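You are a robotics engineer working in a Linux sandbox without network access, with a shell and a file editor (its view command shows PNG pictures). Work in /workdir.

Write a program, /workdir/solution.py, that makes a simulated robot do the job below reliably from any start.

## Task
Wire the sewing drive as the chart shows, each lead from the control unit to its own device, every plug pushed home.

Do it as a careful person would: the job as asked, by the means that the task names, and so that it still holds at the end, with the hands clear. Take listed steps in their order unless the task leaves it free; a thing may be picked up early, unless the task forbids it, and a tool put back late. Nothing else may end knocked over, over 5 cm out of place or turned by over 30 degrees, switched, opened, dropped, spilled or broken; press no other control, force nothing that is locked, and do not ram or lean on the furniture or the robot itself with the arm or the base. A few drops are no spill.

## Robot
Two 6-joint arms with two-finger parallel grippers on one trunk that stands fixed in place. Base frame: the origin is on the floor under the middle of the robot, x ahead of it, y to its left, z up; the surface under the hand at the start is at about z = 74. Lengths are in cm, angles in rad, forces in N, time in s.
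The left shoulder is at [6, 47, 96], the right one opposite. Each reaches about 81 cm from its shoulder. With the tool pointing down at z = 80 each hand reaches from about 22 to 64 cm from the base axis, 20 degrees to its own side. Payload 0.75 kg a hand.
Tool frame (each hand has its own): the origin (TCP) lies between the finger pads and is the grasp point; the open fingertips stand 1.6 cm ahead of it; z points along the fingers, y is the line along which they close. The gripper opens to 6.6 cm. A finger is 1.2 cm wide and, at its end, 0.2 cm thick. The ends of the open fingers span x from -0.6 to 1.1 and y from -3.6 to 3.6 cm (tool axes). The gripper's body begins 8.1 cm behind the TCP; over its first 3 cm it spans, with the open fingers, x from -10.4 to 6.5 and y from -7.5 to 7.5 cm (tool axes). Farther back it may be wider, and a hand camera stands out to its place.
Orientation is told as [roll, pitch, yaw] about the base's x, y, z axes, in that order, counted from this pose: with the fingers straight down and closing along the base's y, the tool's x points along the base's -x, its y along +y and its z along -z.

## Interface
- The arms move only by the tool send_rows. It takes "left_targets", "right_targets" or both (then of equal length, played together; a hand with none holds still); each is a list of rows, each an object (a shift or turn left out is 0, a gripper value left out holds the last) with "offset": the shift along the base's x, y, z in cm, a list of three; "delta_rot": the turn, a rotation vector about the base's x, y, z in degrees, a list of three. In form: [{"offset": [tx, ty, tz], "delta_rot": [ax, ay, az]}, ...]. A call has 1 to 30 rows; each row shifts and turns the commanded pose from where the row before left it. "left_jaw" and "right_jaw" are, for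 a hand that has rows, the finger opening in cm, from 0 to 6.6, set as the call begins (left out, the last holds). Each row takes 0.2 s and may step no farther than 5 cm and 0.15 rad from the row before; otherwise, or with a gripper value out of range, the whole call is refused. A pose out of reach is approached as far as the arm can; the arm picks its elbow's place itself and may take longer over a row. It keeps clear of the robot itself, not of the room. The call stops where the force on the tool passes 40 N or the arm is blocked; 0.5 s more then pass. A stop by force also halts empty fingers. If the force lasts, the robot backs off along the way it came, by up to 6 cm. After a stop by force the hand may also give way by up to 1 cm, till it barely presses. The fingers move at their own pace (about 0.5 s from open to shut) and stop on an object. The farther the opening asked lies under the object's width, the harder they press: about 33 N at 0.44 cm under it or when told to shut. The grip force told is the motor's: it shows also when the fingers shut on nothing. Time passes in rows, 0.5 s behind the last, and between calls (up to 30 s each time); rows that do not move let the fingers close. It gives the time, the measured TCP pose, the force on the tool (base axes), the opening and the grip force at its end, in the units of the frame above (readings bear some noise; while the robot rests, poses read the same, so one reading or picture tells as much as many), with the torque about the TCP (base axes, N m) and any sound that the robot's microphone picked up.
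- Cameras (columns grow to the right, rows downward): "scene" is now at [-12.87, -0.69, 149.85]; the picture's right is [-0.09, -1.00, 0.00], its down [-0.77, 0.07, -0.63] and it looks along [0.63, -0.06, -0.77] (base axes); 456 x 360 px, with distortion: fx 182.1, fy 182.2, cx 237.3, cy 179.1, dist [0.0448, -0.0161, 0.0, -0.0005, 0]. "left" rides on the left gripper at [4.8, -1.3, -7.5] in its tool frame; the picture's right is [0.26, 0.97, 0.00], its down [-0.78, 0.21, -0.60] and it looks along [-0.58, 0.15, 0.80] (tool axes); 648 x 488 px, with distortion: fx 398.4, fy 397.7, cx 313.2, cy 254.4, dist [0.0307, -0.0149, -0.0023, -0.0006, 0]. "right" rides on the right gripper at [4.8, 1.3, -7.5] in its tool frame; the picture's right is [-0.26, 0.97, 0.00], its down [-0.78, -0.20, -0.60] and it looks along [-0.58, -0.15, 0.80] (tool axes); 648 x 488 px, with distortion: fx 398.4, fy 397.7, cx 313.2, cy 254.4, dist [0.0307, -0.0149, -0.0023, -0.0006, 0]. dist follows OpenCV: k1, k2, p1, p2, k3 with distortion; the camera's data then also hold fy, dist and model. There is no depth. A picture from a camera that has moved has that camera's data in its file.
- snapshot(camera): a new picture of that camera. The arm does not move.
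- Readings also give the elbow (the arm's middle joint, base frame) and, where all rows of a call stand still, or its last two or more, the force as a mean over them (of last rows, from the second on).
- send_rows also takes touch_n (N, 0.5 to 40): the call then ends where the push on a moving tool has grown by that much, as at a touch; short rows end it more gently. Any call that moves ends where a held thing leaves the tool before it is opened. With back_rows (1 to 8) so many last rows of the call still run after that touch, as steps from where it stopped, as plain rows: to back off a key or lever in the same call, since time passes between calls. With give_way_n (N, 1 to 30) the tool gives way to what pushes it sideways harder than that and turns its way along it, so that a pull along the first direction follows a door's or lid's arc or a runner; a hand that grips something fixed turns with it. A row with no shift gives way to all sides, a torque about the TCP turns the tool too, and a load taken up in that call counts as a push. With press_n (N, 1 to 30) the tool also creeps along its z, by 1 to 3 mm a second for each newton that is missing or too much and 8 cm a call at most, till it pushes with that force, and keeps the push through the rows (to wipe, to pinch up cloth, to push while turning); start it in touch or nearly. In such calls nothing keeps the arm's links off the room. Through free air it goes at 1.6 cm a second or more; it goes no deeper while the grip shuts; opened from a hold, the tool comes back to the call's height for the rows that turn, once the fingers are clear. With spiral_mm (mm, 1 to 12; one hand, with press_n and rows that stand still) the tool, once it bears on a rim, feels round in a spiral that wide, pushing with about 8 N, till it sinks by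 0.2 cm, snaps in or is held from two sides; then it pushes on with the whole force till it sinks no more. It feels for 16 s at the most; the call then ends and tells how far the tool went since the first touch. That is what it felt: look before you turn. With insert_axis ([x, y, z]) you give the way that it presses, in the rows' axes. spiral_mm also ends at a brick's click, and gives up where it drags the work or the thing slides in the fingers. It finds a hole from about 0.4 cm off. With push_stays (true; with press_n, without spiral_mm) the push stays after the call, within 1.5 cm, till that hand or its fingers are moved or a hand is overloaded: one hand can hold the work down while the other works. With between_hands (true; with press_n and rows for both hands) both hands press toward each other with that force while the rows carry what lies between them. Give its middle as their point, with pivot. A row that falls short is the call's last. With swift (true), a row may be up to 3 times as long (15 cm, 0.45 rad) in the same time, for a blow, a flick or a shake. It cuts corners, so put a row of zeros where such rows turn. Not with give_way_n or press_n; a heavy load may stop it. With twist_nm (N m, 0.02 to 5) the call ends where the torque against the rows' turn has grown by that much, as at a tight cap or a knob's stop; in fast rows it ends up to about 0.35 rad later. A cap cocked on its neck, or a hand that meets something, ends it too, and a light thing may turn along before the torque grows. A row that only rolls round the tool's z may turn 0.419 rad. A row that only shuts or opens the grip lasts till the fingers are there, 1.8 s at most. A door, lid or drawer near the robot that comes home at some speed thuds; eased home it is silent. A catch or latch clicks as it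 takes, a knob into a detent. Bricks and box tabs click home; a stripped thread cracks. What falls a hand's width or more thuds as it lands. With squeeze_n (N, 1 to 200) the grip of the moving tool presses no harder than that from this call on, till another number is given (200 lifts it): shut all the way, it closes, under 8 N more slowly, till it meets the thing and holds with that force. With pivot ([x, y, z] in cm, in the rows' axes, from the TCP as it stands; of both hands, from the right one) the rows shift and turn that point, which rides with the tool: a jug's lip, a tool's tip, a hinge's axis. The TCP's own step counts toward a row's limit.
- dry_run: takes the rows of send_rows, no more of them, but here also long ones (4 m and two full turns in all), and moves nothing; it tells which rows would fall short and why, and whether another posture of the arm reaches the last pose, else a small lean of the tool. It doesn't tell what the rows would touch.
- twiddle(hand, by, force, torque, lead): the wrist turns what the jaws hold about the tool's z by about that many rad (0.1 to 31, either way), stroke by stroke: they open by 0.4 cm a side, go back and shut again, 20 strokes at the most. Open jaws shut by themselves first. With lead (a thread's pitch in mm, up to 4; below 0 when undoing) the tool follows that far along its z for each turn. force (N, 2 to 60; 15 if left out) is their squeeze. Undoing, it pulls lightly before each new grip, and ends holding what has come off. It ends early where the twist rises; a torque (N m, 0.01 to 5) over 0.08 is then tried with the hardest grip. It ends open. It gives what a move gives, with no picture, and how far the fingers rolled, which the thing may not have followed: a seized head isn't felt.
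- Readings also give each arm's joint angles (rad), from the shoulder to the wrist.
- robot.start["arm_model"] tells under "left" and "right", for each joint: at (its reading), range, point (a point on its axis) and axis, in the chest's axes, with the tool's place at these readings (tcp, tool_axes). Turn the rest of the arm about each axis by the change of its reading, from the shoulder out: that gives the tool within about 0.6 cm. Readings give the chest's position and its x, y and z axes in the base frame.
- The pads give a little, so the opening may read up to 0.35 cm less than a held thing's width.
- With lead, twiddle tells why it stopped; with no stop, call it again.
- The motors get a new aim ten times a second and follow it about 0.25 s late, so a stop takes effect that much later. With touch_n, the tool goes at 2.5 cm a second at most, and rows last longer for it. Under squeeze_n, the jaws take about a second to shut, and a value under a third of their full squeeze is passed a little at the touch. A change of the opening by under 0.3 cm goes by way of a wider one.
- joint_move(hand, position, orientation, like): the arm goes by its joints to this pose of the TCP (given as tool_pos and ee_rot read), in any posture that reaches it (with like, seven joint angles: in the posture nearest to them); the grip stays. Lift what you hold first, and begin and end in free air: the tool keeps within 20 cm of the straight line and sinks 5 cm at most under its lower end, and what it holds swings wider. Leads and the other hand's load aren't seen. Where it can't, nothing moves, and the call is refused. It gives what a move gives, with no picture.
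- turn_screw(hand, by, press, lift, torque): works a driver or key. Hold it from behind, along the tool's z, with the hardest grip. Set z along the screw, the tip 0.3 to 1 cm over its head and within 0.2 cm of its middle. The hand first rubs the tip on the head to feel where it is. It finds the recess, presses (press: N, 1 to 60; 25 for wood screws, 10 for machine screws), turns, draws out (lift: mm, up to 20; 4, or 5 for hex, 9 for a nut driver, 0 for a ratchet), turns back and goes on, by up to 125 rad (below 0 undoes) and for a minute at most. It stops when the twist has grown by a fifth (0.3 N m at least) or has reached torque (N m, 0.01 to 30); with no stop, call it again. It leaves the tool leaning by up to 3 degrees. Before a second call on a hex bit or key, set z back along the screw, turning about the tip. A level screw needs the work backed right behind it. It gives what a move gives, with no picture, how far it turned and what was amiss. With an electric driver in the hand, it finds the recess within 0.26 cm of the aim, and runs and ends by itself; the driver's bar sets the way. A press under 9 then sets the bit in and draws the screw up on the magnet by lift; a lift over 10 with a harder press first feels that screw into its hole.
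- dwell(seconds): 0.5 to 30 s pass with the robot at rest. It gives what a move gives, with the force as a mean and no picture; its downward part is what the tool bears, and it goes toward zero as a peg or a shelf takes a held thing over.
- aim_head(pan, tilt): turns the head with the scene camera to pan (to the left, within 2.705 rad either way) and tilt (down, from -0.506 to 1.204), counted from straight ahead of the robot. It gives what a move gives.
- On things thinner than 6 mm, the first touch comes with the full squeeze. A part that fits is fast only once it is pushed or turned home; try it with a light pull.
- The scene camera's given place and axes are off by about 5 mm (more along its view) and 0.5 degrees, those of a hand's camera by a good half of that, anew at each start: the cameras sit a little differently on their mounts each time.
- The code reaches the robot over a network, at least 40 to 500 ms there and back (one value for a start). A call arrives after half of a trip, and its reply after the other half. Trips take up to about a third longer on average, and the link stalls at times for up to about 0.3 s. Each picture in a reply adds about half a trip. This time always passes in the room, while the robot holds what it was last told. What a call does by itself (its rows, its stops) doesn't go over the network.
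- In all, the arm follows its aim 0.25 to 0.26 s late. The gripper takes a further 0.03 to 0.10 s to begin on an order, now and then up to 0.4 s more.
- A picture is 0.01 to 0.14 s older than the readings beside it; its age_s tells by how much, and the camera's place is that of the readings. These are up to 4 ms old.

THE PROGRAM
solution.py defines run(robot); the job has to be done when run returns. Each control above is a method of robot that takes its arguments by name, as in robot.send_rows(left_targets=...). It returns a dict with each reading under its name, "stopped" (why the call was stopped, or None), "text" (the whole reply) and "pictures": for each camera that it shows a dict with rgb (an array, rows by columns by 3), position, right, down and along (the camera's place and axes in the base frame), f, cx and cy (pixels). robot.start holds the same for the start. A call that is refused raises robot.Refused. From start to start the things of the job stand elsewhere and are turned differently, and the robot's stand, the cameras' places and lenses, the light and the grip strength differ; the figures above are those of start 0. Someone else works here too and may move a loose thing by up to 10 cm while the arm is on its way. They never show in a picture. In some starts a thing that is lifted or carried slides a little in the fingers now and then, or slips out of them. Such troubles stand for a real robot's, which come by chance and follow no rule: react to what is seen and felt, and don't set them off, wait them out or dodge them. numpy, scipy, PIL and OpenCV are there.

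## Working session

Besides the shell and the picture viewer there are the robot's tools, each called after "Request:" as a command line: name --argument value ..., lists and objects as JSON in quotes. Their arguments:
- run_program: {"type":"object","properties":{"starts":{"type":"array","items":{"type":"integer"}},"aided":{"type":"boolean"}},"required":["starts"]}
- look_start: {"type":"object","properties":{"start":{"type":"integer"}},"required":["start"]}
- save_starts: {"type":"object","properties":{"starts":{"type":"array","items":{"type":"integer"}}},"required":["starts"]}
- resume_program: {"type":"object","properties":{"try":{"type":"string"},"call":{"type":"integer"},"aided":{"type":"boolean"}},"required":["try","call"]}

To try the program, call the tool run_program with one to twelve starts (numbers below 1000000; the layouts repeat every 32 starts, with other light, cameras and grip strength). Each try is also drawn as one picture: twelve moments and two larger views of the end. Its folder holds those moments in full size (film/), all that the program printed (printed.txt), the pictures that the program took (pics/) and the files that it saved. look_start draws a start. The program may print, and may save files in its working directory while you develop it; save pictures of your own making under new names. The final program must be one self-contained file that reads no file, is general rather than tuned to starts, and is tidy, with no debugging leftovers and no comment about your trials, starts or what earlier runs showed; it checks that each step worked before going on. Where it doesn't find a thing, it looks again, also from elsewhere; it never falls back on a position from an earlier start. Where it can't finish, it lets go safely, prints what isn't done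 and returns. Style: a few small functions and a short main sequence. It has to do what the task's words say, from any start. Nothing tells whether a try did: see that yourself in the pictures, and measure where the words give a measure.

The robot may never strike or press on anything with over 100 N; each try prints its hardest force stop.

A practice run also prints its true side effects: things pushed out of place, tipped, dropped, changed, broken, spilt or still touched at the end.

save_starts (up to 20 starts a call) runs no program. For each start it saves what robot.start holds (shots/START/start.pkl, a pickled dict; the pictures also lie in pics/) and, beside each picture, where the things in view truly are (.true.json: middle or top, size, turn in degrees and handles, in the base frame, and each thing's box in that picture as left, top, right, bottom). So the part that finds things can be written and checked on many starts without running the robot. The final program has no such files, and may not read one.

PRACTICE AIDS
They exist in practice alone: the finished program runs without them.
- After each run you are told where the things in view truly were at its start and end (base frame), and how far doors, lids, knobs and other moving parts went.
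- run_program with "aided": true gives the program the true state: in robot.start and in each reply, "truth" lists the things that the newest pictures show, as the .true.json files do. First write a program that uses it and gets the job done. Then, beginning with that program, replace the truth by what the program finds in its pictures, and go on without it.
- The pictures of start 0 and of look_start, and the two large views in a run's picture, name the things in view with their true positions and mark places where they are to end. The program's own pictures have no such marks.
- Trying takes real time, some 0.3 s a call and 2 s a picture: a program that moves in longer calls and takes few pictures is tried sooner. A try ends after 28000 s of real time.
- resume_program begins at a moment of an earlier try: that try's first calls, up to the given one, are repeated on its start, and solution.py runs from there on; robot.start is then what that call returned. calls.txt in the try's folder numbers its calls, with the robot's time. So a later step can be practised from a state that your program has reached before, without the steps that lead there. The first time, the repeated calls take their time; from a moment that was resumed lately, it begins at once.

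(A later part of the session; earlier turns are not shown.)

```bash
cd /workdir; ls runs/003_start0 runs/003_start0/*/; head -c 3500 runs/003_start0/printed.txt; cat runs/003_start0/calls.txt | head -8; cat > grid.py <<'E'
import cv2,sys,numpy as np
def grid(ims,cols,out,flip=True,scale=1):
    ims=[cv2.imread(i) if isinstance(i,str) else i for i in ims]
    if flip: ims=[i[::-1,::-1] for i in ims]
    if scale!=1: ims=[cv2.resize(np.ascontiguousarray(i),None,fx=scale,fy=scale,interpolation=cv2.INTER_AREA if scale<1 else cv2.INTER_CUBIC) for i in ims]
    H=max(i.shape[0] for i in ims);W=max(i.shape[1] for i in ims)
    ims=[np.pad(i,((0,H-i.shape[0]),(0,W-i.shape[1]),(0,0))) for i in ims]
    while len(ims)%cols: ims.append(np.zeros_like(ims[0]))
    cv2.imwrite(out,np.vstack([np.hstack(ims[i:i+cols]) for i in range(0,len(ims),cols)]))
if __name__=='__main__':
    grid(sys.argv[4:],int(sys.argv[2]),sys.argv[1],scale=float(sys.argv[3]))
E
f=($(ls runs/003_start0/pics/*.png | grep -v 000_)); python3 grid.py v/a.png 3 1 ${f[@]:0:6};  python3 grid.py v/b.png 3 1 ${f[@]:7:9}
```

```text
runs/003_start0:
calls.txt
film
film.png
log.pkl
pics
printed.txt
solution.py

runs/003_start0/film/:
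00_0s.png
01_6s.png
02_6s.png
03_12s.png
04_19s.png
05_19s.png
06_25s.png
07_25s.png
08_31s.png
09_36s.png
10_36s.png
11_41s.png

runs/003_start0/pics/:
000_left.json
000_left.png
000_right.json
000_right.png
000_scene.json
000_scene.png
002_left.json
002_left.png
004_left.json
004_left.png
007_left.json
007_left.png
009_left.json
009_left.png
011_left.json
011_left.png
014_left.json
014_left.png
016_left.json
016_left.png
019_right.json
019_right.png
021_right.json
021_right.png
023_right.json
023_right.png
026_right.json
026_right.png
028_right.json
028_right.png
031_right.json
031_right.png
033_right.json
033_right.png
036_right.json
036_right.png
038_right.json
038_right.png
/workdir/runs/003_start0 ['.link', 'solution.py', 'printed.txt', 'pics'] 2 True
['Refused', 'start']
dict_keys(['stopped', 'text', 't', 'left_tool_pos', 'left_ee_rot', 'left_wrist_force', 'left_moment', 'left_width', 'left_grip_force', 'left_joint angles', 'left_elbow', 'right_tool_pos', 'right_ee_rot', 'right_wrist_force', 'right_moment', 'right_width', 'right_grip_force', 'right_joint angles', 'right_elbow', 'chest position', 'chest axes', 'head pan, tilt', 'truth', 'pictures', 'arm_model'])
move left [35. 10. 92.] real 0.96 [] None 1.6 [34.83, 10.16, 91.48] [ 0.38  0.86 -0.55] [7.0, -11.0, -3.1]
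t: 1.6
left_tool_pos: [34.83, 10.16, 91.48]
left_ee_rot: [0.007, -0.334, -0.012]
left_wrist_force: [7.0, -11.0, -3.1]
left_moment: [0.02, 0.12, 0.05]
left_width: 6.61
left_grip_force: 0.0
left_joint angles: [1.028, 0.339, 0.0, 1.641, -0.337, 1.016, 1.175]
left_elbow: [14.15, 33.41, 121.91]
right_tool_pos: [33.38, -25.14, 105.81]
right_ee_rot: [-0.01, 0.012, 0.001]
right_wrist_force: [-5.0, -3.7, -4.9]
right_moment: [0.18, -0.2, -0.01]
right_width: 6.61
right_grip_force: 0.1
right_joint angles: [0.674, -0.019, 0.0, 1.602, 0.0, 1.576, 0.672]
right_elbow: [10.32, -43.69, 126.03]
left joints allow a turn about the tool's z of: [4.189, -1.745]
chest position: [0.01, -0.02, 95.99]
chest axes: [[1.0, 0.0, 0.0], [0.0, 1.0, 0.0], [0.0, 0.0, 1.0]]
head pan, tilt: [-0.087, 0.885]
snap real 1.36 ['stopped', 'text', 'taken', 'truth', 'pictures']
taken
move left [42. 22. 84.] real 1.29 [] None 4.2 [41.89, 22.0, 84.72] [-0.69 -0.2  -0.29] [1.2, -1.1, 4.5]
snap real 1.30 ['stopped', 'text', 'taken', 'truth', 'pictures']
move left [44. 24. 80.] real 0.81 [] None 5.9 [43.86, 24.0, 80.81] [-0.84 -0.48 -0.32] [1.1, -1.8, 4.5]
snap real 1.40 ['stopped', 'text', 'taken', 'truth', 'pictures']
move left [44. 10. 82.] real 1.20 [] None 8.2 [43.67, 10.4, 82.24] [-0.15 -0.08 -0.72] [-6.7, 8.6, 2.2]
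snap real 1.29 ['stopped', 'text', 'taken', 'truth', 'pictures']
move left [40.  0. 84.] real 0.88 [] None 10.4 [39.66, 0.34, 84.12] [-0.2   0.17 -0.81] [-6.3, 10.7, 1.4]
snap real 1.41 ['stopped', 'text', 'taken', 'truth', 'pictures']
move left [43. -4. 80.] real 0.90 [] None 12.2 [42.64, -3.61, 80.08] [ 0.12  0.08 -0.92] [-7.4, 14.0, 2.9]
snap real 1.34 ['stopped', 'text', 'taken', 'truth', 'pictures']
move left [33. 25. 95.] real 1.91 [] None 16.0 [33.06, 24.93, 95.24] [-0.17 -0.11 -0.11] [8.5, -6.7, -2.1]
snap real 1.26 ['stopped', 'text', 'taken', 'truth', 'pictures']
move right [ 36. -20.  90.] real 1.20 [] None 18.5 [36.03, -20.06, 90.53] [ 0.27 -0.11  0.21] [1.1, 1.5, 5.4]
snap real 1.41 ['stopped', 'text', 'taken', 'truth', 'pictures']
move right [ 44. -12.  81.] real 1.13 [] None 20.7 [43.58, -12.72, 80.83] [-0.5   0.32  0.  ] [-6.3, -7.2, 4.0]
snap real 1.29 ['stopped', 'text', 'taken', 'truth', 'pictures']
move right [ 44. -26.  81.] real 1.14 [] None 23.0 [43.7, -26.27, 80.39] [-0.55  0.61  0.09] [7.3, 5.8, -5.6]
snap real 1.28 ['stopped', 'text', 'taken', 'truth', 'pictures']
move right [ 44. -38.  81.] real 1.00 [] None 25.0 [43.71, -38.11, 80.74] [ 0.1   0.49 -0.29] [8.3, 3.3, -5.8]
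snap real 1.55 ['stopped', 'text', 'taken', 'truth', 'pictures']
move right [ 37. -10.  88.] real 1.57 [] None 28.3 [36.66, -10.33, 87.82] [-0.05  0.56  0.13] [-8.3, -9.6, -0.3]
snap real 1.29 ['stopped', 'text', 'taken', 'truth', 'pictures']
move right [38. -9. 79.] real 0.97 [] None 30.4 [37.55, -9.31, 79.08] [0.02 0.86 0.08] [-4.8, -5.6, 3.1]
snap real 1.33 ['stopped', 'text', 1 1.6 s send_rows
2 1.9 s snapshot
3 4.2 s send_rows
4 4.5 s snapshot
5 5.9 s send_rows
6 6.2 s snapshot
7 8.2 s send_rows
8 8.5 s snapshot
```

View /workdir/v/a.png

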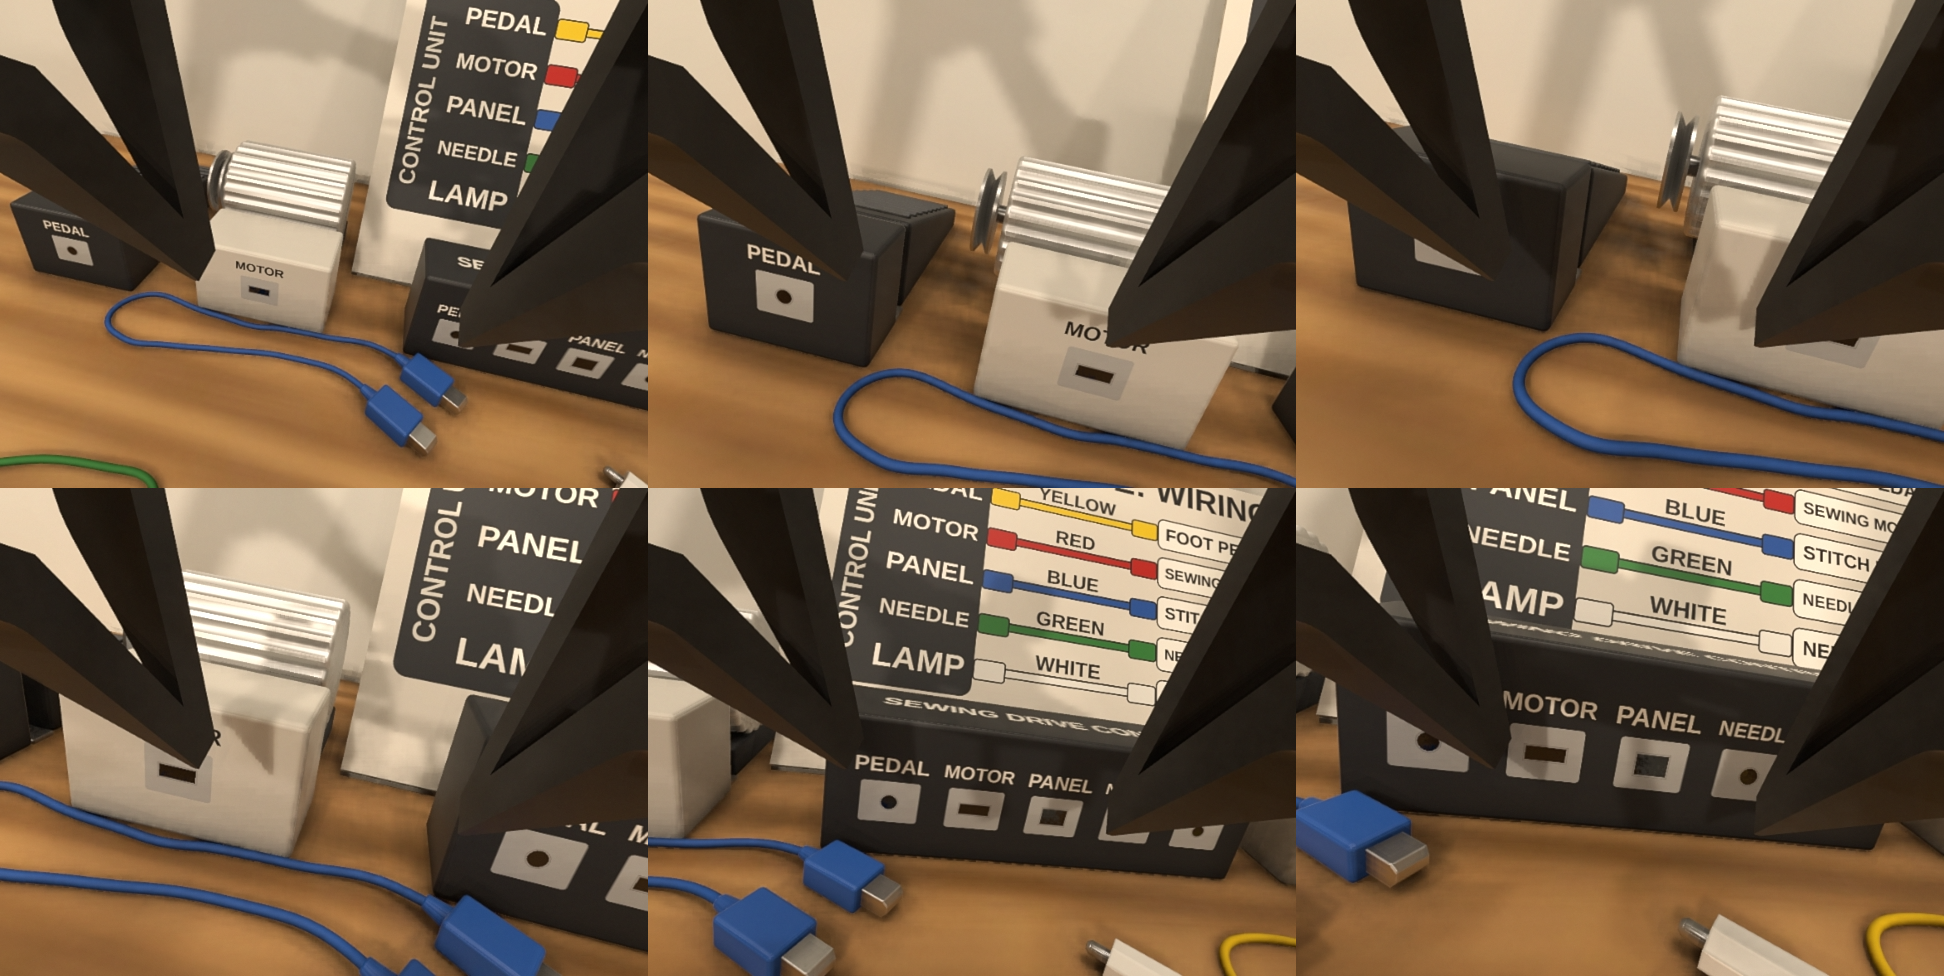

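View /workdir/v/b.png

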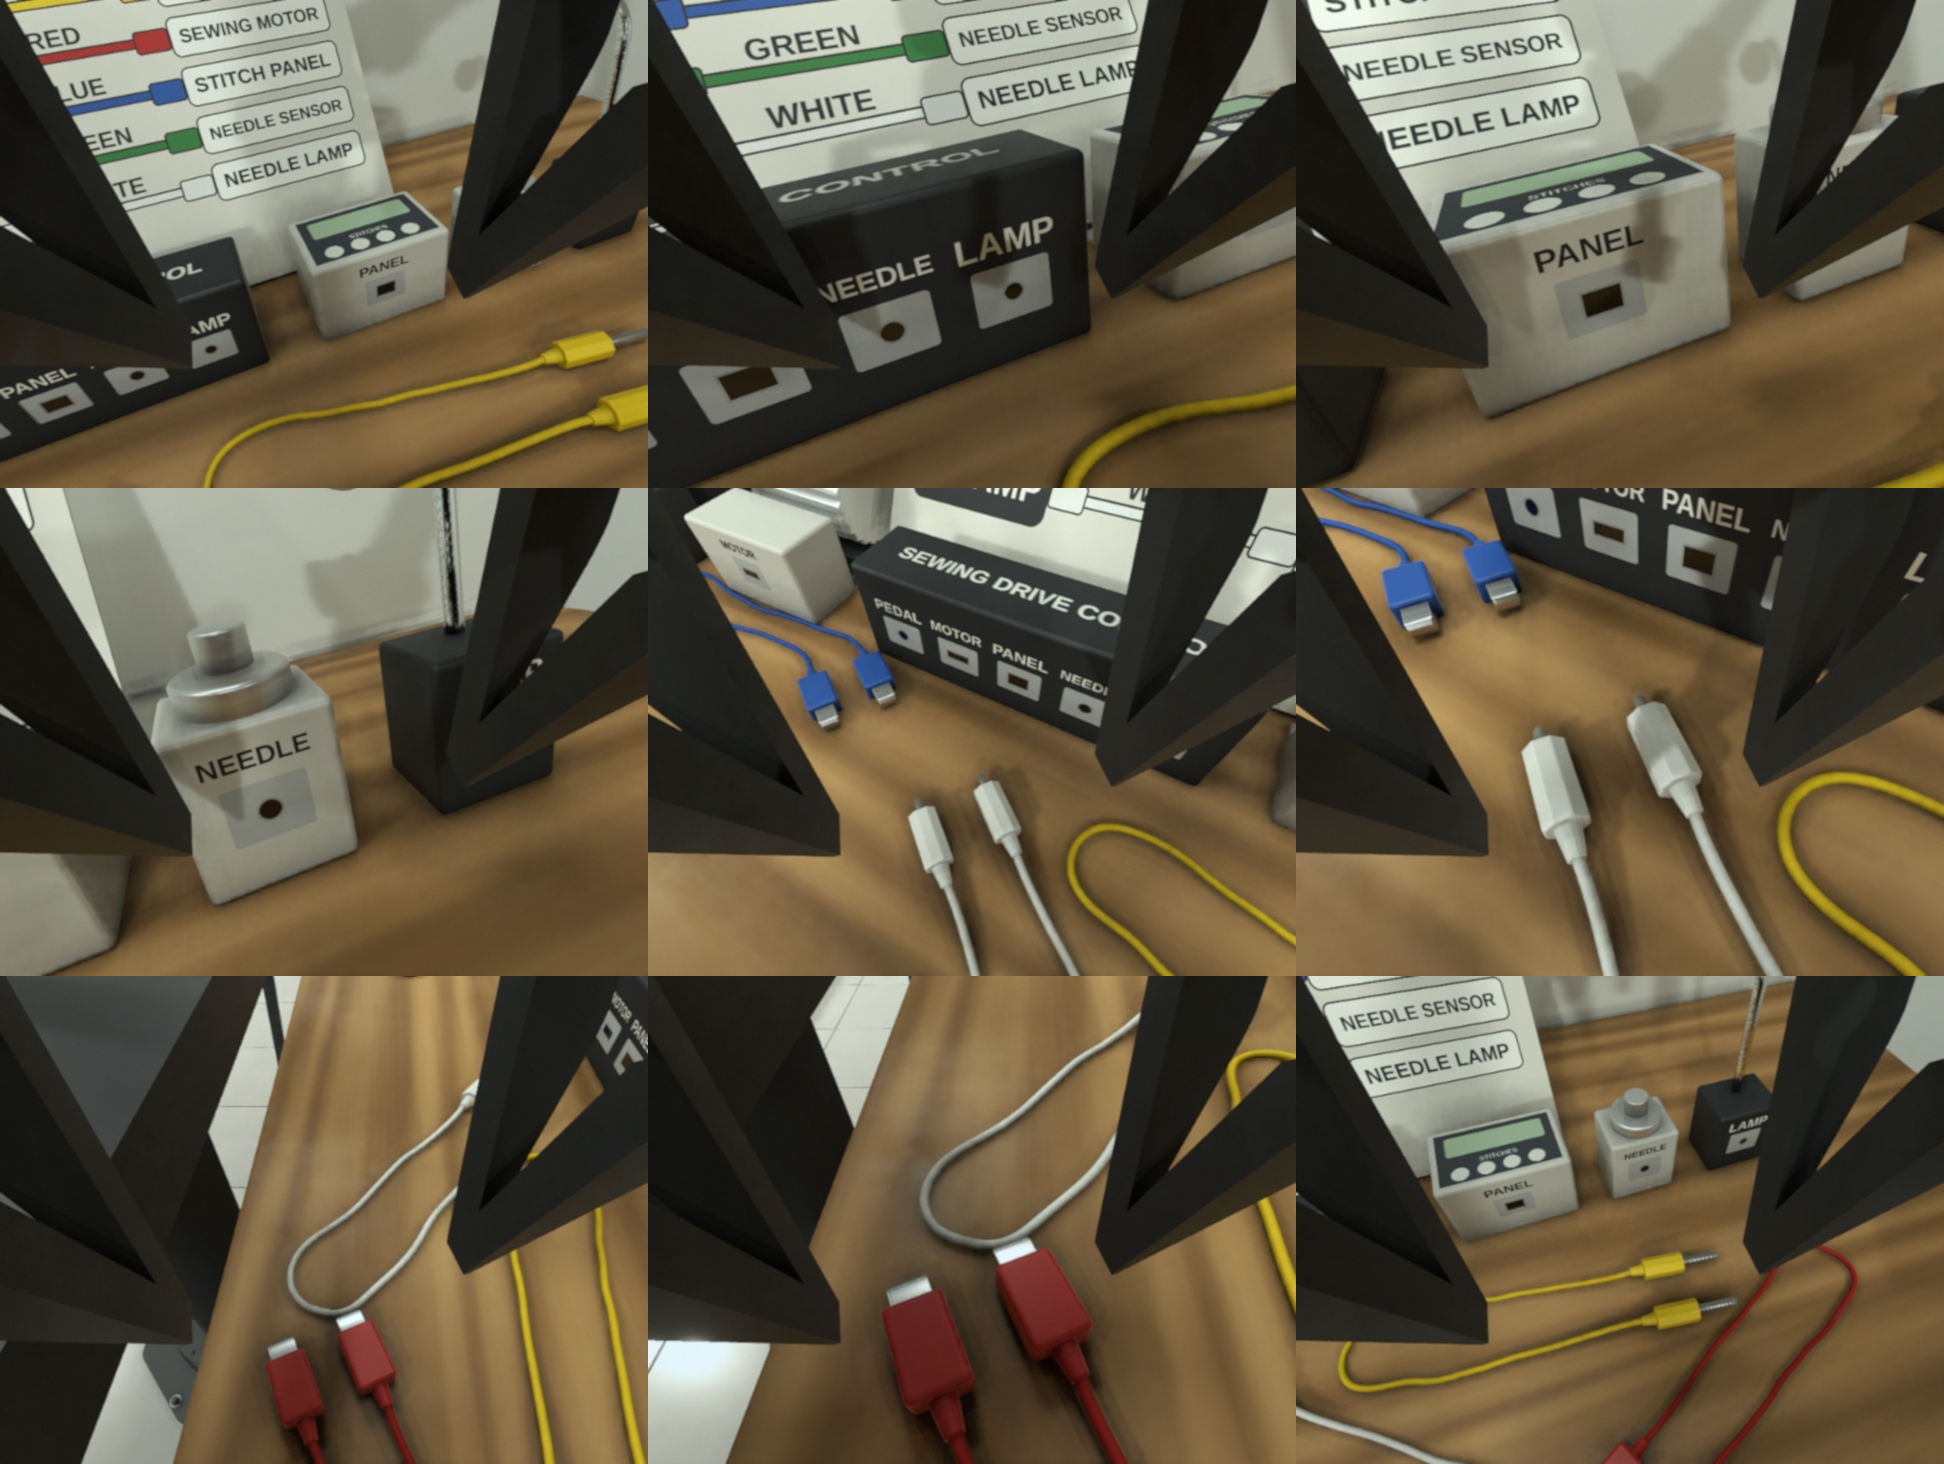

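```bash
cd /workdir; cat > dev.py <<'E'
import pickle,cv2,numpy as np,json,glob
from scipy.spatial.transform import Rotation as Rot
def load(s): return pickle.load(open(f'/workdir/shots/{s}/start.pkl','rb'))
def things(s):
    T={}
    for c in ['scene','left','right']:
        for t in json.load(open(f'/workdir/shots/{s}/pics/000_{c}.true.json'))['things']:
            T[(t['name'],tuple(t['centre']))]=t
    return list(T.values())
def camRT(p): 
    R=np.array([p['right'],p['down'],p['along']]).T
    u,_,vt=np.linalg.svd(R)
    return u@vt,np.array(p['position'],float)
def proj(p,R,t,X):
    c=(X-t)@R
    x=c[...,0]/c[...,2];y=c[...,1]/c[...,2]
    k1,k2,p1,p2,k3=p.get('dist',np.zeros(5)); r2=x*x+y*y
    g=1+r2*(k1+r2*(k2+r2*k3))
    return np.stack([p['f']*(x*g+2*p1*x*y+p2*(r2+2*x*x))+p['cx'],p.get('fy',p['f'])*(y*g+p1*(r2+2*y*y)+2*p2*x*y)+p['cy']],-1)
def warp(p,R,t,X):
    uv=proj(p,R,t,X).astype(np.float32)
    return cv2.remap(p['rgb'],uv[...,0],uv[...,1],cv2.INTER_CUBIC)
E
python3 - <<'E'
from dev import *
out=[]
for s in [1,2,4,12]:
    p=load(s)['pictures']['scene'];R,t=camRT(p)
    c=[x for x in things(s) if x['name']=='wiring chart'][0]['centre']
    xs=c[0]+np.arange(5,-50,-.1);ys=c[1]+np.arange(70,-70,-.1)
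    X=np.stack([*np.meshgrid(xs,ys,indexing='ij'),np.full((len(xs),len(ys)),74.)],-1)
    im=warp(p,R,t,X)
    for k in range(0,550,50): cv2.line(im,(0,k),(15,k),(255,0,0));cv2.putText(im,str(5-k//10),(18,k+5),0,.4,(255,0,0))
    for k in range(0,1400,100): cv2.line(im,(k,0),(k,15),(255,0,0));cv2.putText(im,str(70-k//10),(k,28),0,.4,(255,0,0))
    out.append(im)
cv2.imwrite('v/a.png',np.vstack(out[:3])[...,::-1])
E
```

```text
(no output)
```

View /workdir/v/a.png

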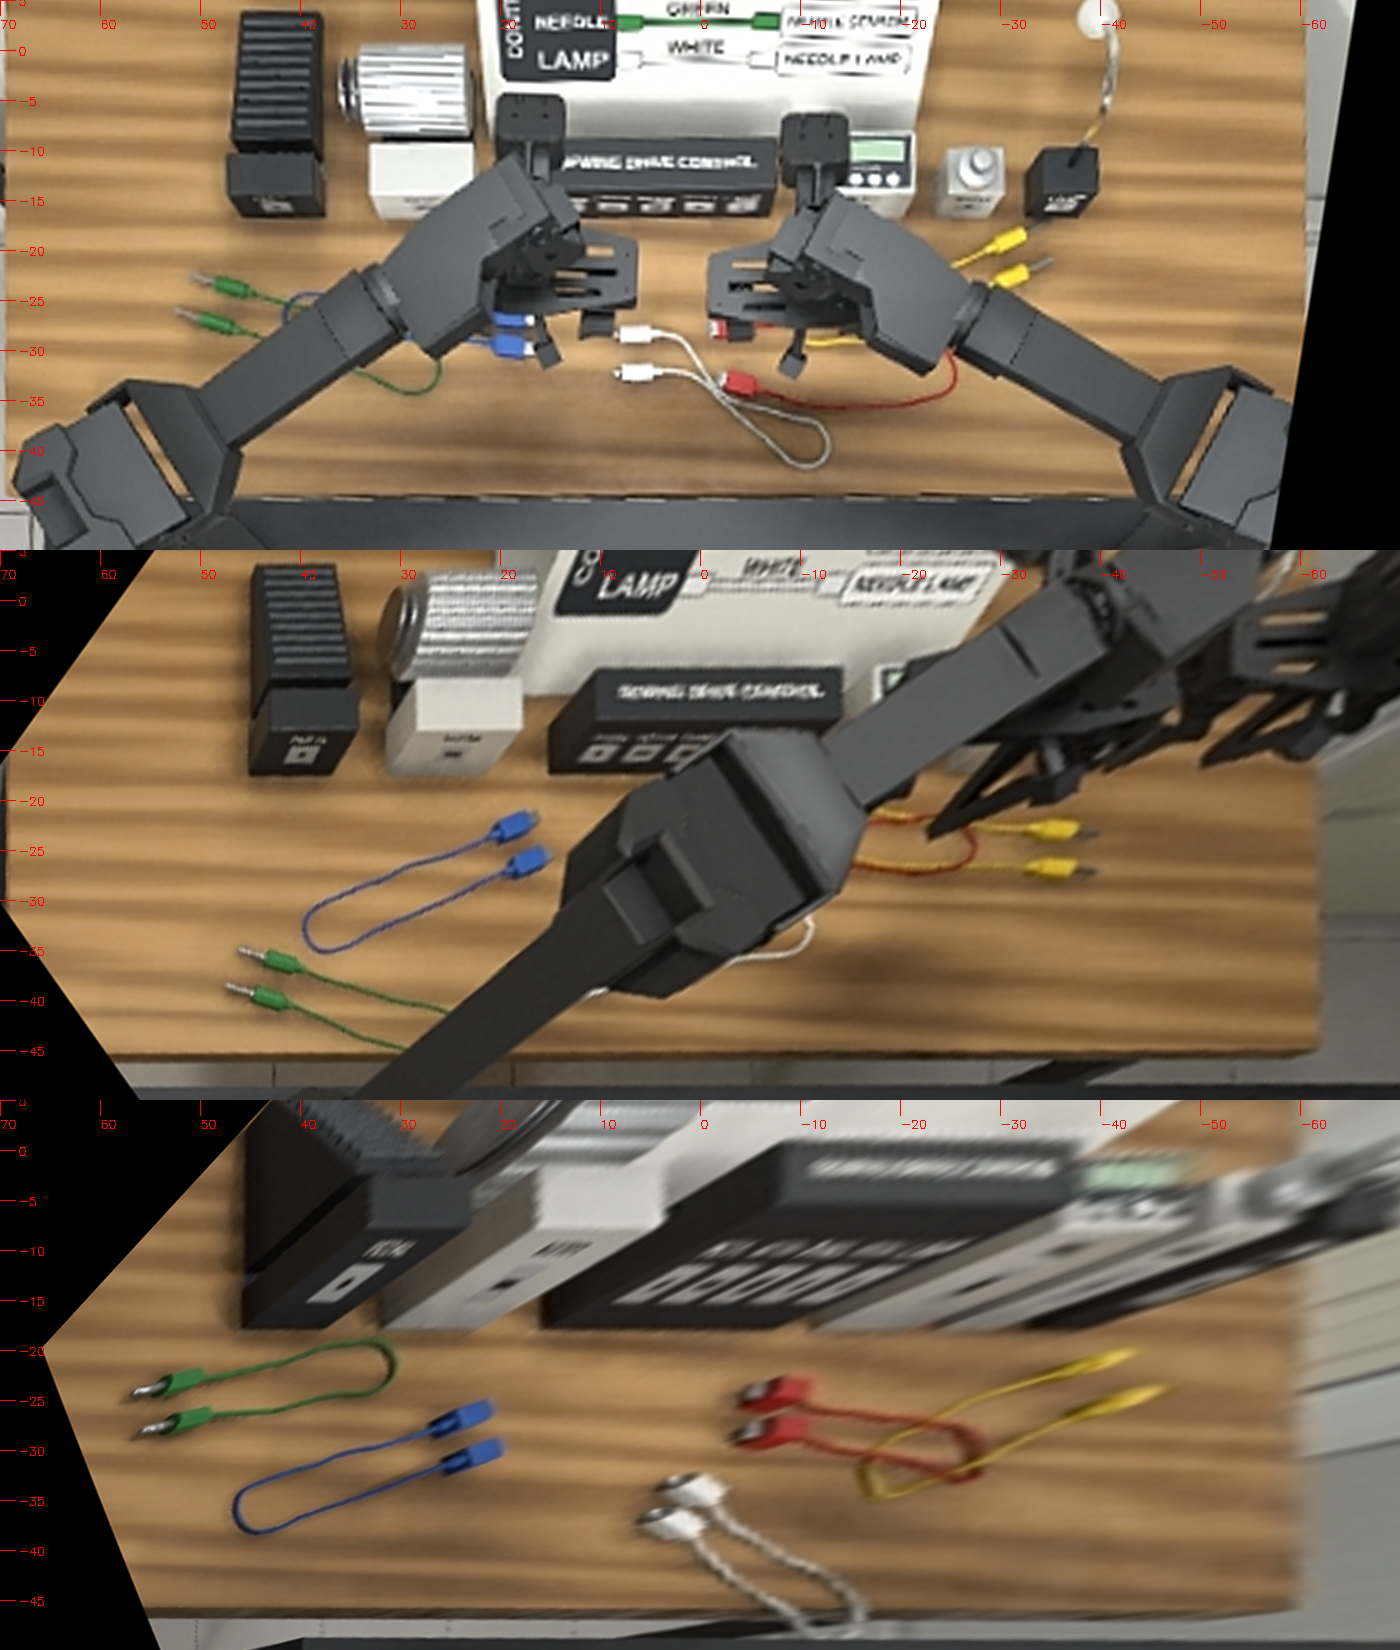

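```bash
cd /workdir; cat > kin.py <<'E'
import numpy as np
from scipy.spatial.transform import Rotation as Rot
R0=np.diag([-1.,1,-1])
def rmat(rpy): return Rot.from_euler('xyz',rpy).as_matrix()@R0
def tool(yaw,pitch,roll=0): return Rot.from_euler('xyz',np.radians([roll,-pitch,yaw])).as_matrix()@R0
def rv(v): return Rot.from_rotvec(v).as_matrix()
J=[0,1,3,4,5,6]
class Kin:
    def __init__(s,start,h):
        m=start['arm_model'][h]
        s.q0=np.array(m['at'])[J]; s.lim=np.array(m['range'])[J]
        s.pt=np.array(m['point'])[J]+[0,0,96.]; a=np.array(m['axis'])[J]; s.ax=a/np.linalg.norm(a,axis=1)[:,None]
        s.p0=np.array(m['tcp'])+[0,0,96.]; u,_,vt=np.linalg.svd(np.array(m['tool_axes']).T); s.R0=u@vt
    def fk(s,q,full=False):
        R=np.eye(3);t=np.zeros(3);P=[];A=[]
        for i in range(6):
            P.append(R@s.pt[i]+t);A.append(R@s.ax[i])
            r=rv(s.ax[i]*(q[i]-s.q0[i]))
            t=t+R@(s.pt[i]-r@s.pt[i]);R=R@r
        p=R@s.p0+t
        return (p,R@s.R0,np.array(P),np.array(A)) if full else (p,R@s.R0)
    def ik(s,p,R,q):
        q=np.array(q,float)
        for _ in range(40):
            a,B,P,A=s.fk(q,True)
            e=np.r_[p-a,20*Rot.from_matrix(R@B.T).as_rotvec()]
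            if np.abs(e).max()<.01: return q
            Jm=np.vstack([np.cross(A,a-P).T,20*A.T])
            d=np.linalg.solve(Jm.T@Jm+.3*np.eye(6),Jm.T@e)
            q+=d/max(1,np.abs(d).max()/.4)
        return None
E
cat > solution.py <<'E'
import sys; sys.path.insert(0,'/workdir')
import numpy as np, pickle
from kin import *
def run(robot):
    s=robot.start
    cmd={h:(np.array(s[h+'_tool_pos']),rmat(s[h+'_ee_rot'])) for h in ('left','right')}
    log=[]
    last=[s]
    def move(h,p,R,**k):
        p0,Ra=cmd[h]; p=np.array(p,float)
        w=Rot.from_matrix(R@Ra.T).as_rotvec()
        n=int(max(1,np.ceil(np.linalg.norm(p-p0)/3),np.ceil(np.linalg.norm(w)/0.12)))
        rows=[{'offset':list((p-p0)/n),'delta_rot':list(np.degrees(w)/n)}]*n+[{}]*2
        r=robot.send_rows(**{h+'_targets':rows},**k)
        cmd[h]=(p,R); last[0]=r
        if r['stopped'] or np.linalg.norm(r[h+'_tool_pos']-p)>2: print(h,p,r['text'])
        return r
    def snap(h):
        r=robot.snapshot(camera=h)
        log.append(dict(h=h,pic=r['pictures'][h],read=last[0],cmd=cmd[h],truth=r.get('truth')))
    move('left',[30,35,100],tool(0,0)); move('right',[30,-35,100],tool(0,0))
    r=robot.snapshot(camera='left'); r2=robot.snapshot(camera='right'); r3=robot.snapshot(camera='scene')
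    tr=r['truth']+r2['truth']+r3['truth']+s['truth']
    c=[t for t in tr if t['name']=='wiring chart'][0]['centre']
    X,Y=c[0]-16.9,c[1]+4
    rng=np.random.default_rng(int(abs(Y*10)))
    for h,sg in (('left',1),('right',-1)):
        K=Kin(s,h); q=np.array(last[0][h+'_joint angles'])[J]
        n=0
        while n<45:
            near=n>=25
            if near:
                yy=rng.choice([37.5,23.3,7.2,3.6,0,-3.6,-7.2,-20.5,-31,-39.7])
                p=np.array([X-rng.uniform(6,10),Y+yy+rng.uniform(-3,3),rng.uniform(80,84)]); R=tool(rng.uniform(-10,10),rng.uniform(10,35))
            else:
                p=np.array([rng.uniform(X-24,X-9),Y+rng.uniform(-45,45),rng.uniform(83,95)])
                tgt=np.array([X,Y+rng.uniform(-35,35)])
                yaw=np.degrees(np.arctan2(tgt[1]-p[1],tgt[0]-p[0]))
                if abs(yaw)>60: continue
                R=tool(yaw,rng.uniform(0,35),rng.uniform(-10,10))
            w=p-20*R[:,2]
            d=np.linalg.norm(w-[6,47*sg,96])
            if d>59 or d<25 or abs(p[1]-cmd[h][0][1])>30: continue
            q2=K.ik(p,R,q)
            if q2 is None or (np.abs(q2-K.lim.mean(1))>np.ptp(K.lim,axis=1)/2-.1).any() or q2[4]<.3: continue
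            q=q2; n+=1
            move(h,p,R,**{h+'_jaw':[6.6,1.5,6.6,0][n%4]}); snap(h)
        move(h,[30,35*sg,100],tool(0,0))
    pickle.dump(dict(start=s,log=log,chart=c),open('log.pkl','wb'))
E
```

```text
(no output)
```

Request:
run_program --starts '[0,2,1,4]' --aided true

```text
start 0: the program ran to its end; ended at 288 s after 187 calls; force stops 0; side effects: none; picture: runs/004_start0/film.png
truly, at the start (base frame, cm): yellow lead middle [39.9, -23.1, 74.3]; yellow plug middle [36.1, -36.6, 74.7], turned 172.0 degrees; yellow plug middle [39.9, -37.1, 74.7], turned 172.0 degrees; red lead middle [32.7, -40.9, 74.3]; red plug middle [25.5, -30.2, 74.7], turned 26.0 degrees; red plug middle [28.9, -28.5, 74.7], turned 25.0 degrees; blue lead middle [45.7, 16.1, 74.3]; blue plug middle [42.0, 4.8, 74.7], turned 147.0 degrees; blue plug middle [45.2, 2.8, 74.7], turned 147.0 degrees; green lead middle [32.2, 25.0, 74.3]; green plug middle [28.0, 38.3, 74.7], turned 10.0 degrees; green plug middle [31.8, 39.0, 74.7], turned 10.0 degrees; white lead middle [31.1, -18.2, 74.3]; white plug middle [37.5, -7.0, 74.7], turned -38.0 degrees; white plug middle [40.5, -9.3, 74.7], turned -38.0 degrees; wiring chart middle [64.9, -11.5, 87.3], turned -90.0 degrees
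truly, at the end (base frame, cm): yellow lead middle [39.9, -23.1, 74.3]; yellow plug middle [36.1, -36.6, 74.7], turned 172.0 degrees; yellow plug middle [39.9, -37.1, 74.7], turned 172.0 degrees; red lead middle [32.7, -40.9, 74.3]; red plug middle [25.5, -30.2, 74.7], turned 26.0 degrees; red plug middle [28.9, -28.5, 74.7], turned 25.0 degrees; blue lead middle [45.7, 16.1, 74.3]; blue plug middle [42.0, 4.8, 74.7], turned 147.0 degrees; blue plug middle [45.2, 2.8, 74.7], turned 147.0 degrees; green lead middle [32.2, 25.0, 74.3]; green plug middle [28.0, 38.3, 74.7], turned 10.0 degrees; green plug middle [31.8, 39.0, 74.7], turned 10.0 degrees; white lead middle [31.1, -18.2, 74.3]; white plug middle [37.5, -7.0, 74.7], turned -38.0 degrees; white plug middle [40.5, -9.3, 74.7], turned -38.0 degrees
right [39.43872796 -2.04814552 83.08357936] t: 259.5
left_tool_pos: [29.72, 35.14, 101.03]
left_ee_rot: [-0.009, 0.002, 0.0]
left_wrist_force: [-0.1, 0.1, 0.8]
left_mean force: [-0.34, 0.15, 0.08]
left_moment: [-0.02, 0.0, -0.02]
left_width: 1.56
left_grip_force: 0.1
left_joint angles: [0.456, -0.295, 0.0, 2.047, 0.01, 1.388, 0.454]
left_elbow: [3.17, 48.31, 126.45]
right_tool_pos: [39.01, -2.92, 80.95]
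right_ee_rot: [-0.037, -0.408, -0.082]
right_wrist_force: [1.9, 2.1, -7.1]
right_mean force: [1.26, 1.82, -6.93]
right_moment: [0.24, -0.14, 0.17]
right_width: 6.57
right_grip_force: 0.0
right_joint angles: [1.065, 0.782, 0.0, 1.269, -0.463, 1.002, 1.388]
right_elbow: [18.38, -24.83, 112.92]
right joints allow a turn about the tool's z of: [1.571, -4.363]
chest position: [0.01, -0.02, 95.99]
chest axes: [[1.0, 0.0, 0.0], [0.0, 1.0, 0.0], [0.0, 0.0, 1.0]]
head pan, tilt: [-0.087, 0.885]

start 2: the program ran to its end; ended at 260 s after 187 calls; force stops 0; side effects: none; picture: runs/004_start2/film.png
truly, at the start (base frame, cm): yellow lead middle [45.7, -22.1, 74.3]; yellow plug middle [42.6, -35.7, 74.7], turned 175.0 degrees; yellow plug middle [46.4, -36.0, 74.7], turned 175.0 degrees; red lead middle [45.3, -17.8, 74.5]; red plug middle [41.8, -6.1, 74.7], turned 23.0 degrees; red plug middle [45.3, -4.6, 74.7], turned 23.0 degrees; blue lead middle [40.3, 29.5, 74.3]; blue plug middle [43.5, 16.7, 74.7], turned -158.0 degrees; blue plug middle [47.0, 18.2, 74.7], turned -158.0 degrees; green lead middle [27.8, 29.7, 74.3]; green plug middle [30.4, 43.4, 74.7], turned -18.0 degrees; green plug middle [34.0, 42.2, 74.7], turned -18.0 degrees; white lead middle [35.7, -2.1, 74.3]; white plug middle [31.1, 10.0, 74.7], turned 13.0 degrees; white plug middle [34.8, 10.8, 74.7], turned 13.0 degrees; wiring chart middle [69.9, -1.5, 87.3], turned -90.0 degrees
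truly, at the end (base frame, cm): yellow lead middle [45.7, -22.1, 74.3]; yellow plug middle [42.6, -35.7, 74.7], turned 175.0 degrees; yellow plug middle [46.4, -36.0, 74.7], turned 175.0 degrees; red lead middle [45.3, -17.8, 74.5]; red plug middle [41.8, -6.1, 74.7], turned 23.0 degrees; red plug middle [45.3, -4.6, 74.7], turned 23.0 degrees; blue lead middle [40.3, 29.5, 74.3]; blue plug middle [43.5, 16.7, 74.7], turned -158.0 degrees; blue plug middle [47.0, 18.2, 74.7], turned -158.0 degrees; green lead middle [27.8, 29.7, 74.3]; green plug middle [30.4, 43.4, 74.7], turned -18.0 degrees; green plug middle [34.0, 42.2, 74.7], turned -18.0 degrees; white lead middle [35.7, -2.1, 74.3]
left [45.90060924  1.27586273 80.67474199] t: 121.1
left_tool_pos: [45.73, 2.26, 78.6]
left_ee_rot: [0.019, -0.452, -0.007]
left_wrist_force: [12.2, -18.9, -6.4]
left_mean force: [11.97, -17.41, -6.64]
left_moment: [0.18, 0.22, 0.14]
left_width: 6.58
left_grip_force: 0.0
left_joint angles: [0.969, 0.925, 0.0, 1.084, -0.476, 0.935, 1.213]
left_elbow: [21.55, 24.34, 109.18]
right_tool_pos: [29.73, -35.13, 100.1]
right_ee_rot: [0.009, 0.002, -0.002]
right_wrist_force: [-0.1, 0.5, 0.2]
right_mean force: [0.24, 0.15, 0.13]
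right_moment: [0.0, 0.0, 0.01]
right_width: 6.61
right_grip_force: 0.0
right_joint angles: [0.457, -0.288, 0.0, 2.073, 0.009, 1.354, 0.457]
right_elbow: [3.56, -48.31, 126.64]
left joints allow a turn about the tool's z of: [4.189, -1.745]
chest position: [-0.01, 0.01, 96.0]
chest axes: [[1.0, 0.0, 0.0], [0.0, 1.0, 0.0], [0.0, 0.0, 1.0]]
left [43.95231563  1.10467797 81.75217518] t: 122.9
left_tool_pos: [43.58, 2.0, 79.86]
left_ee_rot: [0.016, -0.214, -0.143]
left_wrist_force: [-1.7, 0.9, -5.9]
left_mean force: [-1.1, 1.17, -5.58]
left_moment: [-0.2, -0.24, -0.12]
left_width: 0.01
left_grip_force: 23.8
left_joint angles: [0.93, 0.922, 0.0, 0.99, -0.183, 1.096, 0.86]
left_elbow: [22.41, 24.88, 109.48]
right_tool_pos: [29.73, -35.13, 100.1]
right_ee_rot: [0.009, 0.002, -0.002]
right_wrist_force: [0.3, 0.8, -0.3]
right_mean force: [0.46, -0.02, 0.21]
right_moment: [-0.03, 0.01, 0.0]
right_width: 6.61
right_grip_force: 0.1
right_joint angles: [0.457, -0.288, 0.0, 2.073, 0.009, 1.354, 0.457]
right_elbow: [3.56, -48.31, 126.64]
left joints allow a turn about the tool's z of: [3.84, -2.094]
chest position: [-0.01, 0.01, 96.0]
chest axes: [[1.0, 0.0, 0.0], [0.0, 1.0, 0.0], [0.0, 0.0, 1.0]]

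start 1: the program ran to its end; ended at 314 s after 187 calls; force stops 0; side effects: none; picture: runs/004_start1/film.png
truly, at the start (base frame, cm): yellow lead middle [38.9, -20.2, 74.4]; yellow plug middle [41.8, -33.2, 74.7], turned -157.0 degrees; yellow plug middle [45.5, -33.0, 74.7], turned -156.0 degrees; red lead middle [32.6, -17.7, 74.3]; red plug middle [30.8, -5.4, 74.7], turned -17.0 degrees; red plug middle [36.5, -4.7, 74.7], turned 4.0 degrees; blue lead middle [37.3, 30.2, 74.4]; blue plug middle [34.6, 17.3, 74.7], turned 171.0 degrees; blue plug middle [37.5, 17.2, 74.7], turned 174.0 degrees; green lead middle [34.8, 33.6, 74.3]; green plug middle [37.2, 47.5, 74.7], turned -17.0 degrees; green plug middle [40.7, 46.0, 74.8], turned -16.0 degrees; white lead middle [28.8, -5.9, 74.3]; white plug middle [32.0, 4.8, 74.7], turned 2.0 degrees; white plug middle [35.8, 5.0, 74.7], turned 2.0 degrees; wiring chart middle [64.9, -1.5, 87.3], turned -90.0 degrees
truly, at the end (base frame, cm): yellow lead middle [38.9, -20.2, 74.4]; yellow plug middle [41.8, -33.2, 74.7], turned -157.0 degrees; yellow plug middle [45.5, -33.0, 74.7], turned -156.0 degrees; red lead middle [32.6, -17.7, 74.3]; red plug middle [30.8, -5.4, 74.7], turned -17.0 degrees; red plug middle [36.5, -4.7, 74.7], turned 4.0 degrees; blue lead middle [37.3, 30.2, 74.4]; blue plug middle [34.6, 17.3, 74.7], turned 171.0 degrees; blue plug middle [37.5, 17.2, 74.7], turned 174.0 degrees; green lead middle [34.8, 33.6, 74.3]; green plug middle [37.2, 47.5, 74.7], turned -17.0 degrees; white lead middle [28.8, -5.9, 74.3]; white plug middle [32.0, 4.8, 74.7], turned 2.0 degrees; white plug middle [35.8, 5.0, 74.7], turned 2.0 degrees
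left [38.95231563  1.10467797 81.75217518] t: 145.3
left_tool_pos: [38.53, 1.92, 79.82]
left_ee_rot: [0.023, -0.215, -0.148]
left_wrist_force: [-0.7, 1.3, -6.4]
left_mean force: [-0.13, 0.73, -7.07]
left_moment: [-0.28, -0.22, -0.1]
left_width: 6.61
left_grip_force: 0.0
left_joint angles: [1.009, 0.815, 0.0, 1.199, -0.209, 1.012, 0.963]
left_elbow: [19.56, 25.28, 112.37]
right_tool_pos: [29.8, -35.09, 100.45]
right_ee_rot: [0.012, 0.0, 0.0]
right_wrist_force: [0.2, 0.2, -0.2]
right_mean force: [0.32, 0.23, -0.09]
right_moment: [0.03, 0.01, -0.01]
right_width: 6.61
right_grip_force: 0.0
right_joint angles: [0.457, -0.29, 0.0, 2.063, 0.012, 1.365, 0.454]
right_elbow: [3.47, -47.92, 126.3]
left joints allow a turn about the tool's z of: [4.014, -2.094]
chest position: [0.01, 0.0, 96.0]
chest axes: [[1.0, 0.0, 0.0], [0.0, 1.0, 0.0], [0.0, 0.0, 1.0]]

start 4: the program ran to its end; ended at 252 s after 187 calls; force stops 0; side effects: none; picture: runs/004_start4/film.png
truly, at the start (base frame, cm): yellow lead middle [41.6, -21.4, 74.3]; yellow plug middle [45.1, -35.4, 74.7], turned -158.0 degrees; yellow plug middle [48.7, -32.9, 74.7], turned -163.0 degrees; red lead middle [41.3, -14.3, 74.5]; red plug middle [41.8, -1.6, 74.7], turned -7.0 degrees; red plug middle [45.5, -1.9, 74.7], turned -11.0 degrees; blue lead middle [37.2, 40.4, 74.3]; blue plug middle [39.4, 27.5, 74.7], turned -162.0 degrees; blue plug middle [43.0, 28.6, 74.7], turned -162.0 degrees; green lead middle [47.4, 43.5, 74.3]; green plug middle [42.6, 56.6, 74.7], turned 13.0 degrees; green plug middle [46.3, 57.4, 74.7], turned 13.0 degrees; white lead middle [27.9, -3.6, 74.2]; white plug middle [32.9, 8.3, 74.7], turned -31.0 degrees; white plug middle [36.1, 6.4, 74.7], turned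 -31.0 degrees; wiring chart middle [69.9, 3.5, 87.3], turned -90.0 degrees
truly, at the end (base frame, cm): yellow lead middle [41.6, -21.4, 74.3]; yellow plug middle [45.1, -35.4, 74.7], turned -158.0 degrees; yellow plug middle [48.7, -32.9, 74.7], turned -163.0 degrees; red lead middle [41.3, -14.3, 74.5]; red plug middle [41.8, -1.6, 74.7], turned -7.0 degrees; red plug middle [45.5, -1.9, 74.7], turned -11.0 degrees; blue lead middle [37.2, 40.4, 74.3]; blue plug middle [39.4, 27.5, 74.7], turned -162.0 degrees; blue plug middle [43.0, 28.6, 74.7], turned -162.0 degrees; green lead middle [47.4, 43.5, 74.3]; green plug middle [42.6, 56.6, 74.7], turned 13.0 degrees; green plug middle [46.3, 57.4, 74.7], turned 13.0 degrees; white lead middle [27.9, -3.6, 74.2]; white plug middle [32.9, 8.3, 74.7], turned -31.0 degrees; white plug middle [36.1, 6.4, 74.7], turned -31.0 degrees
```

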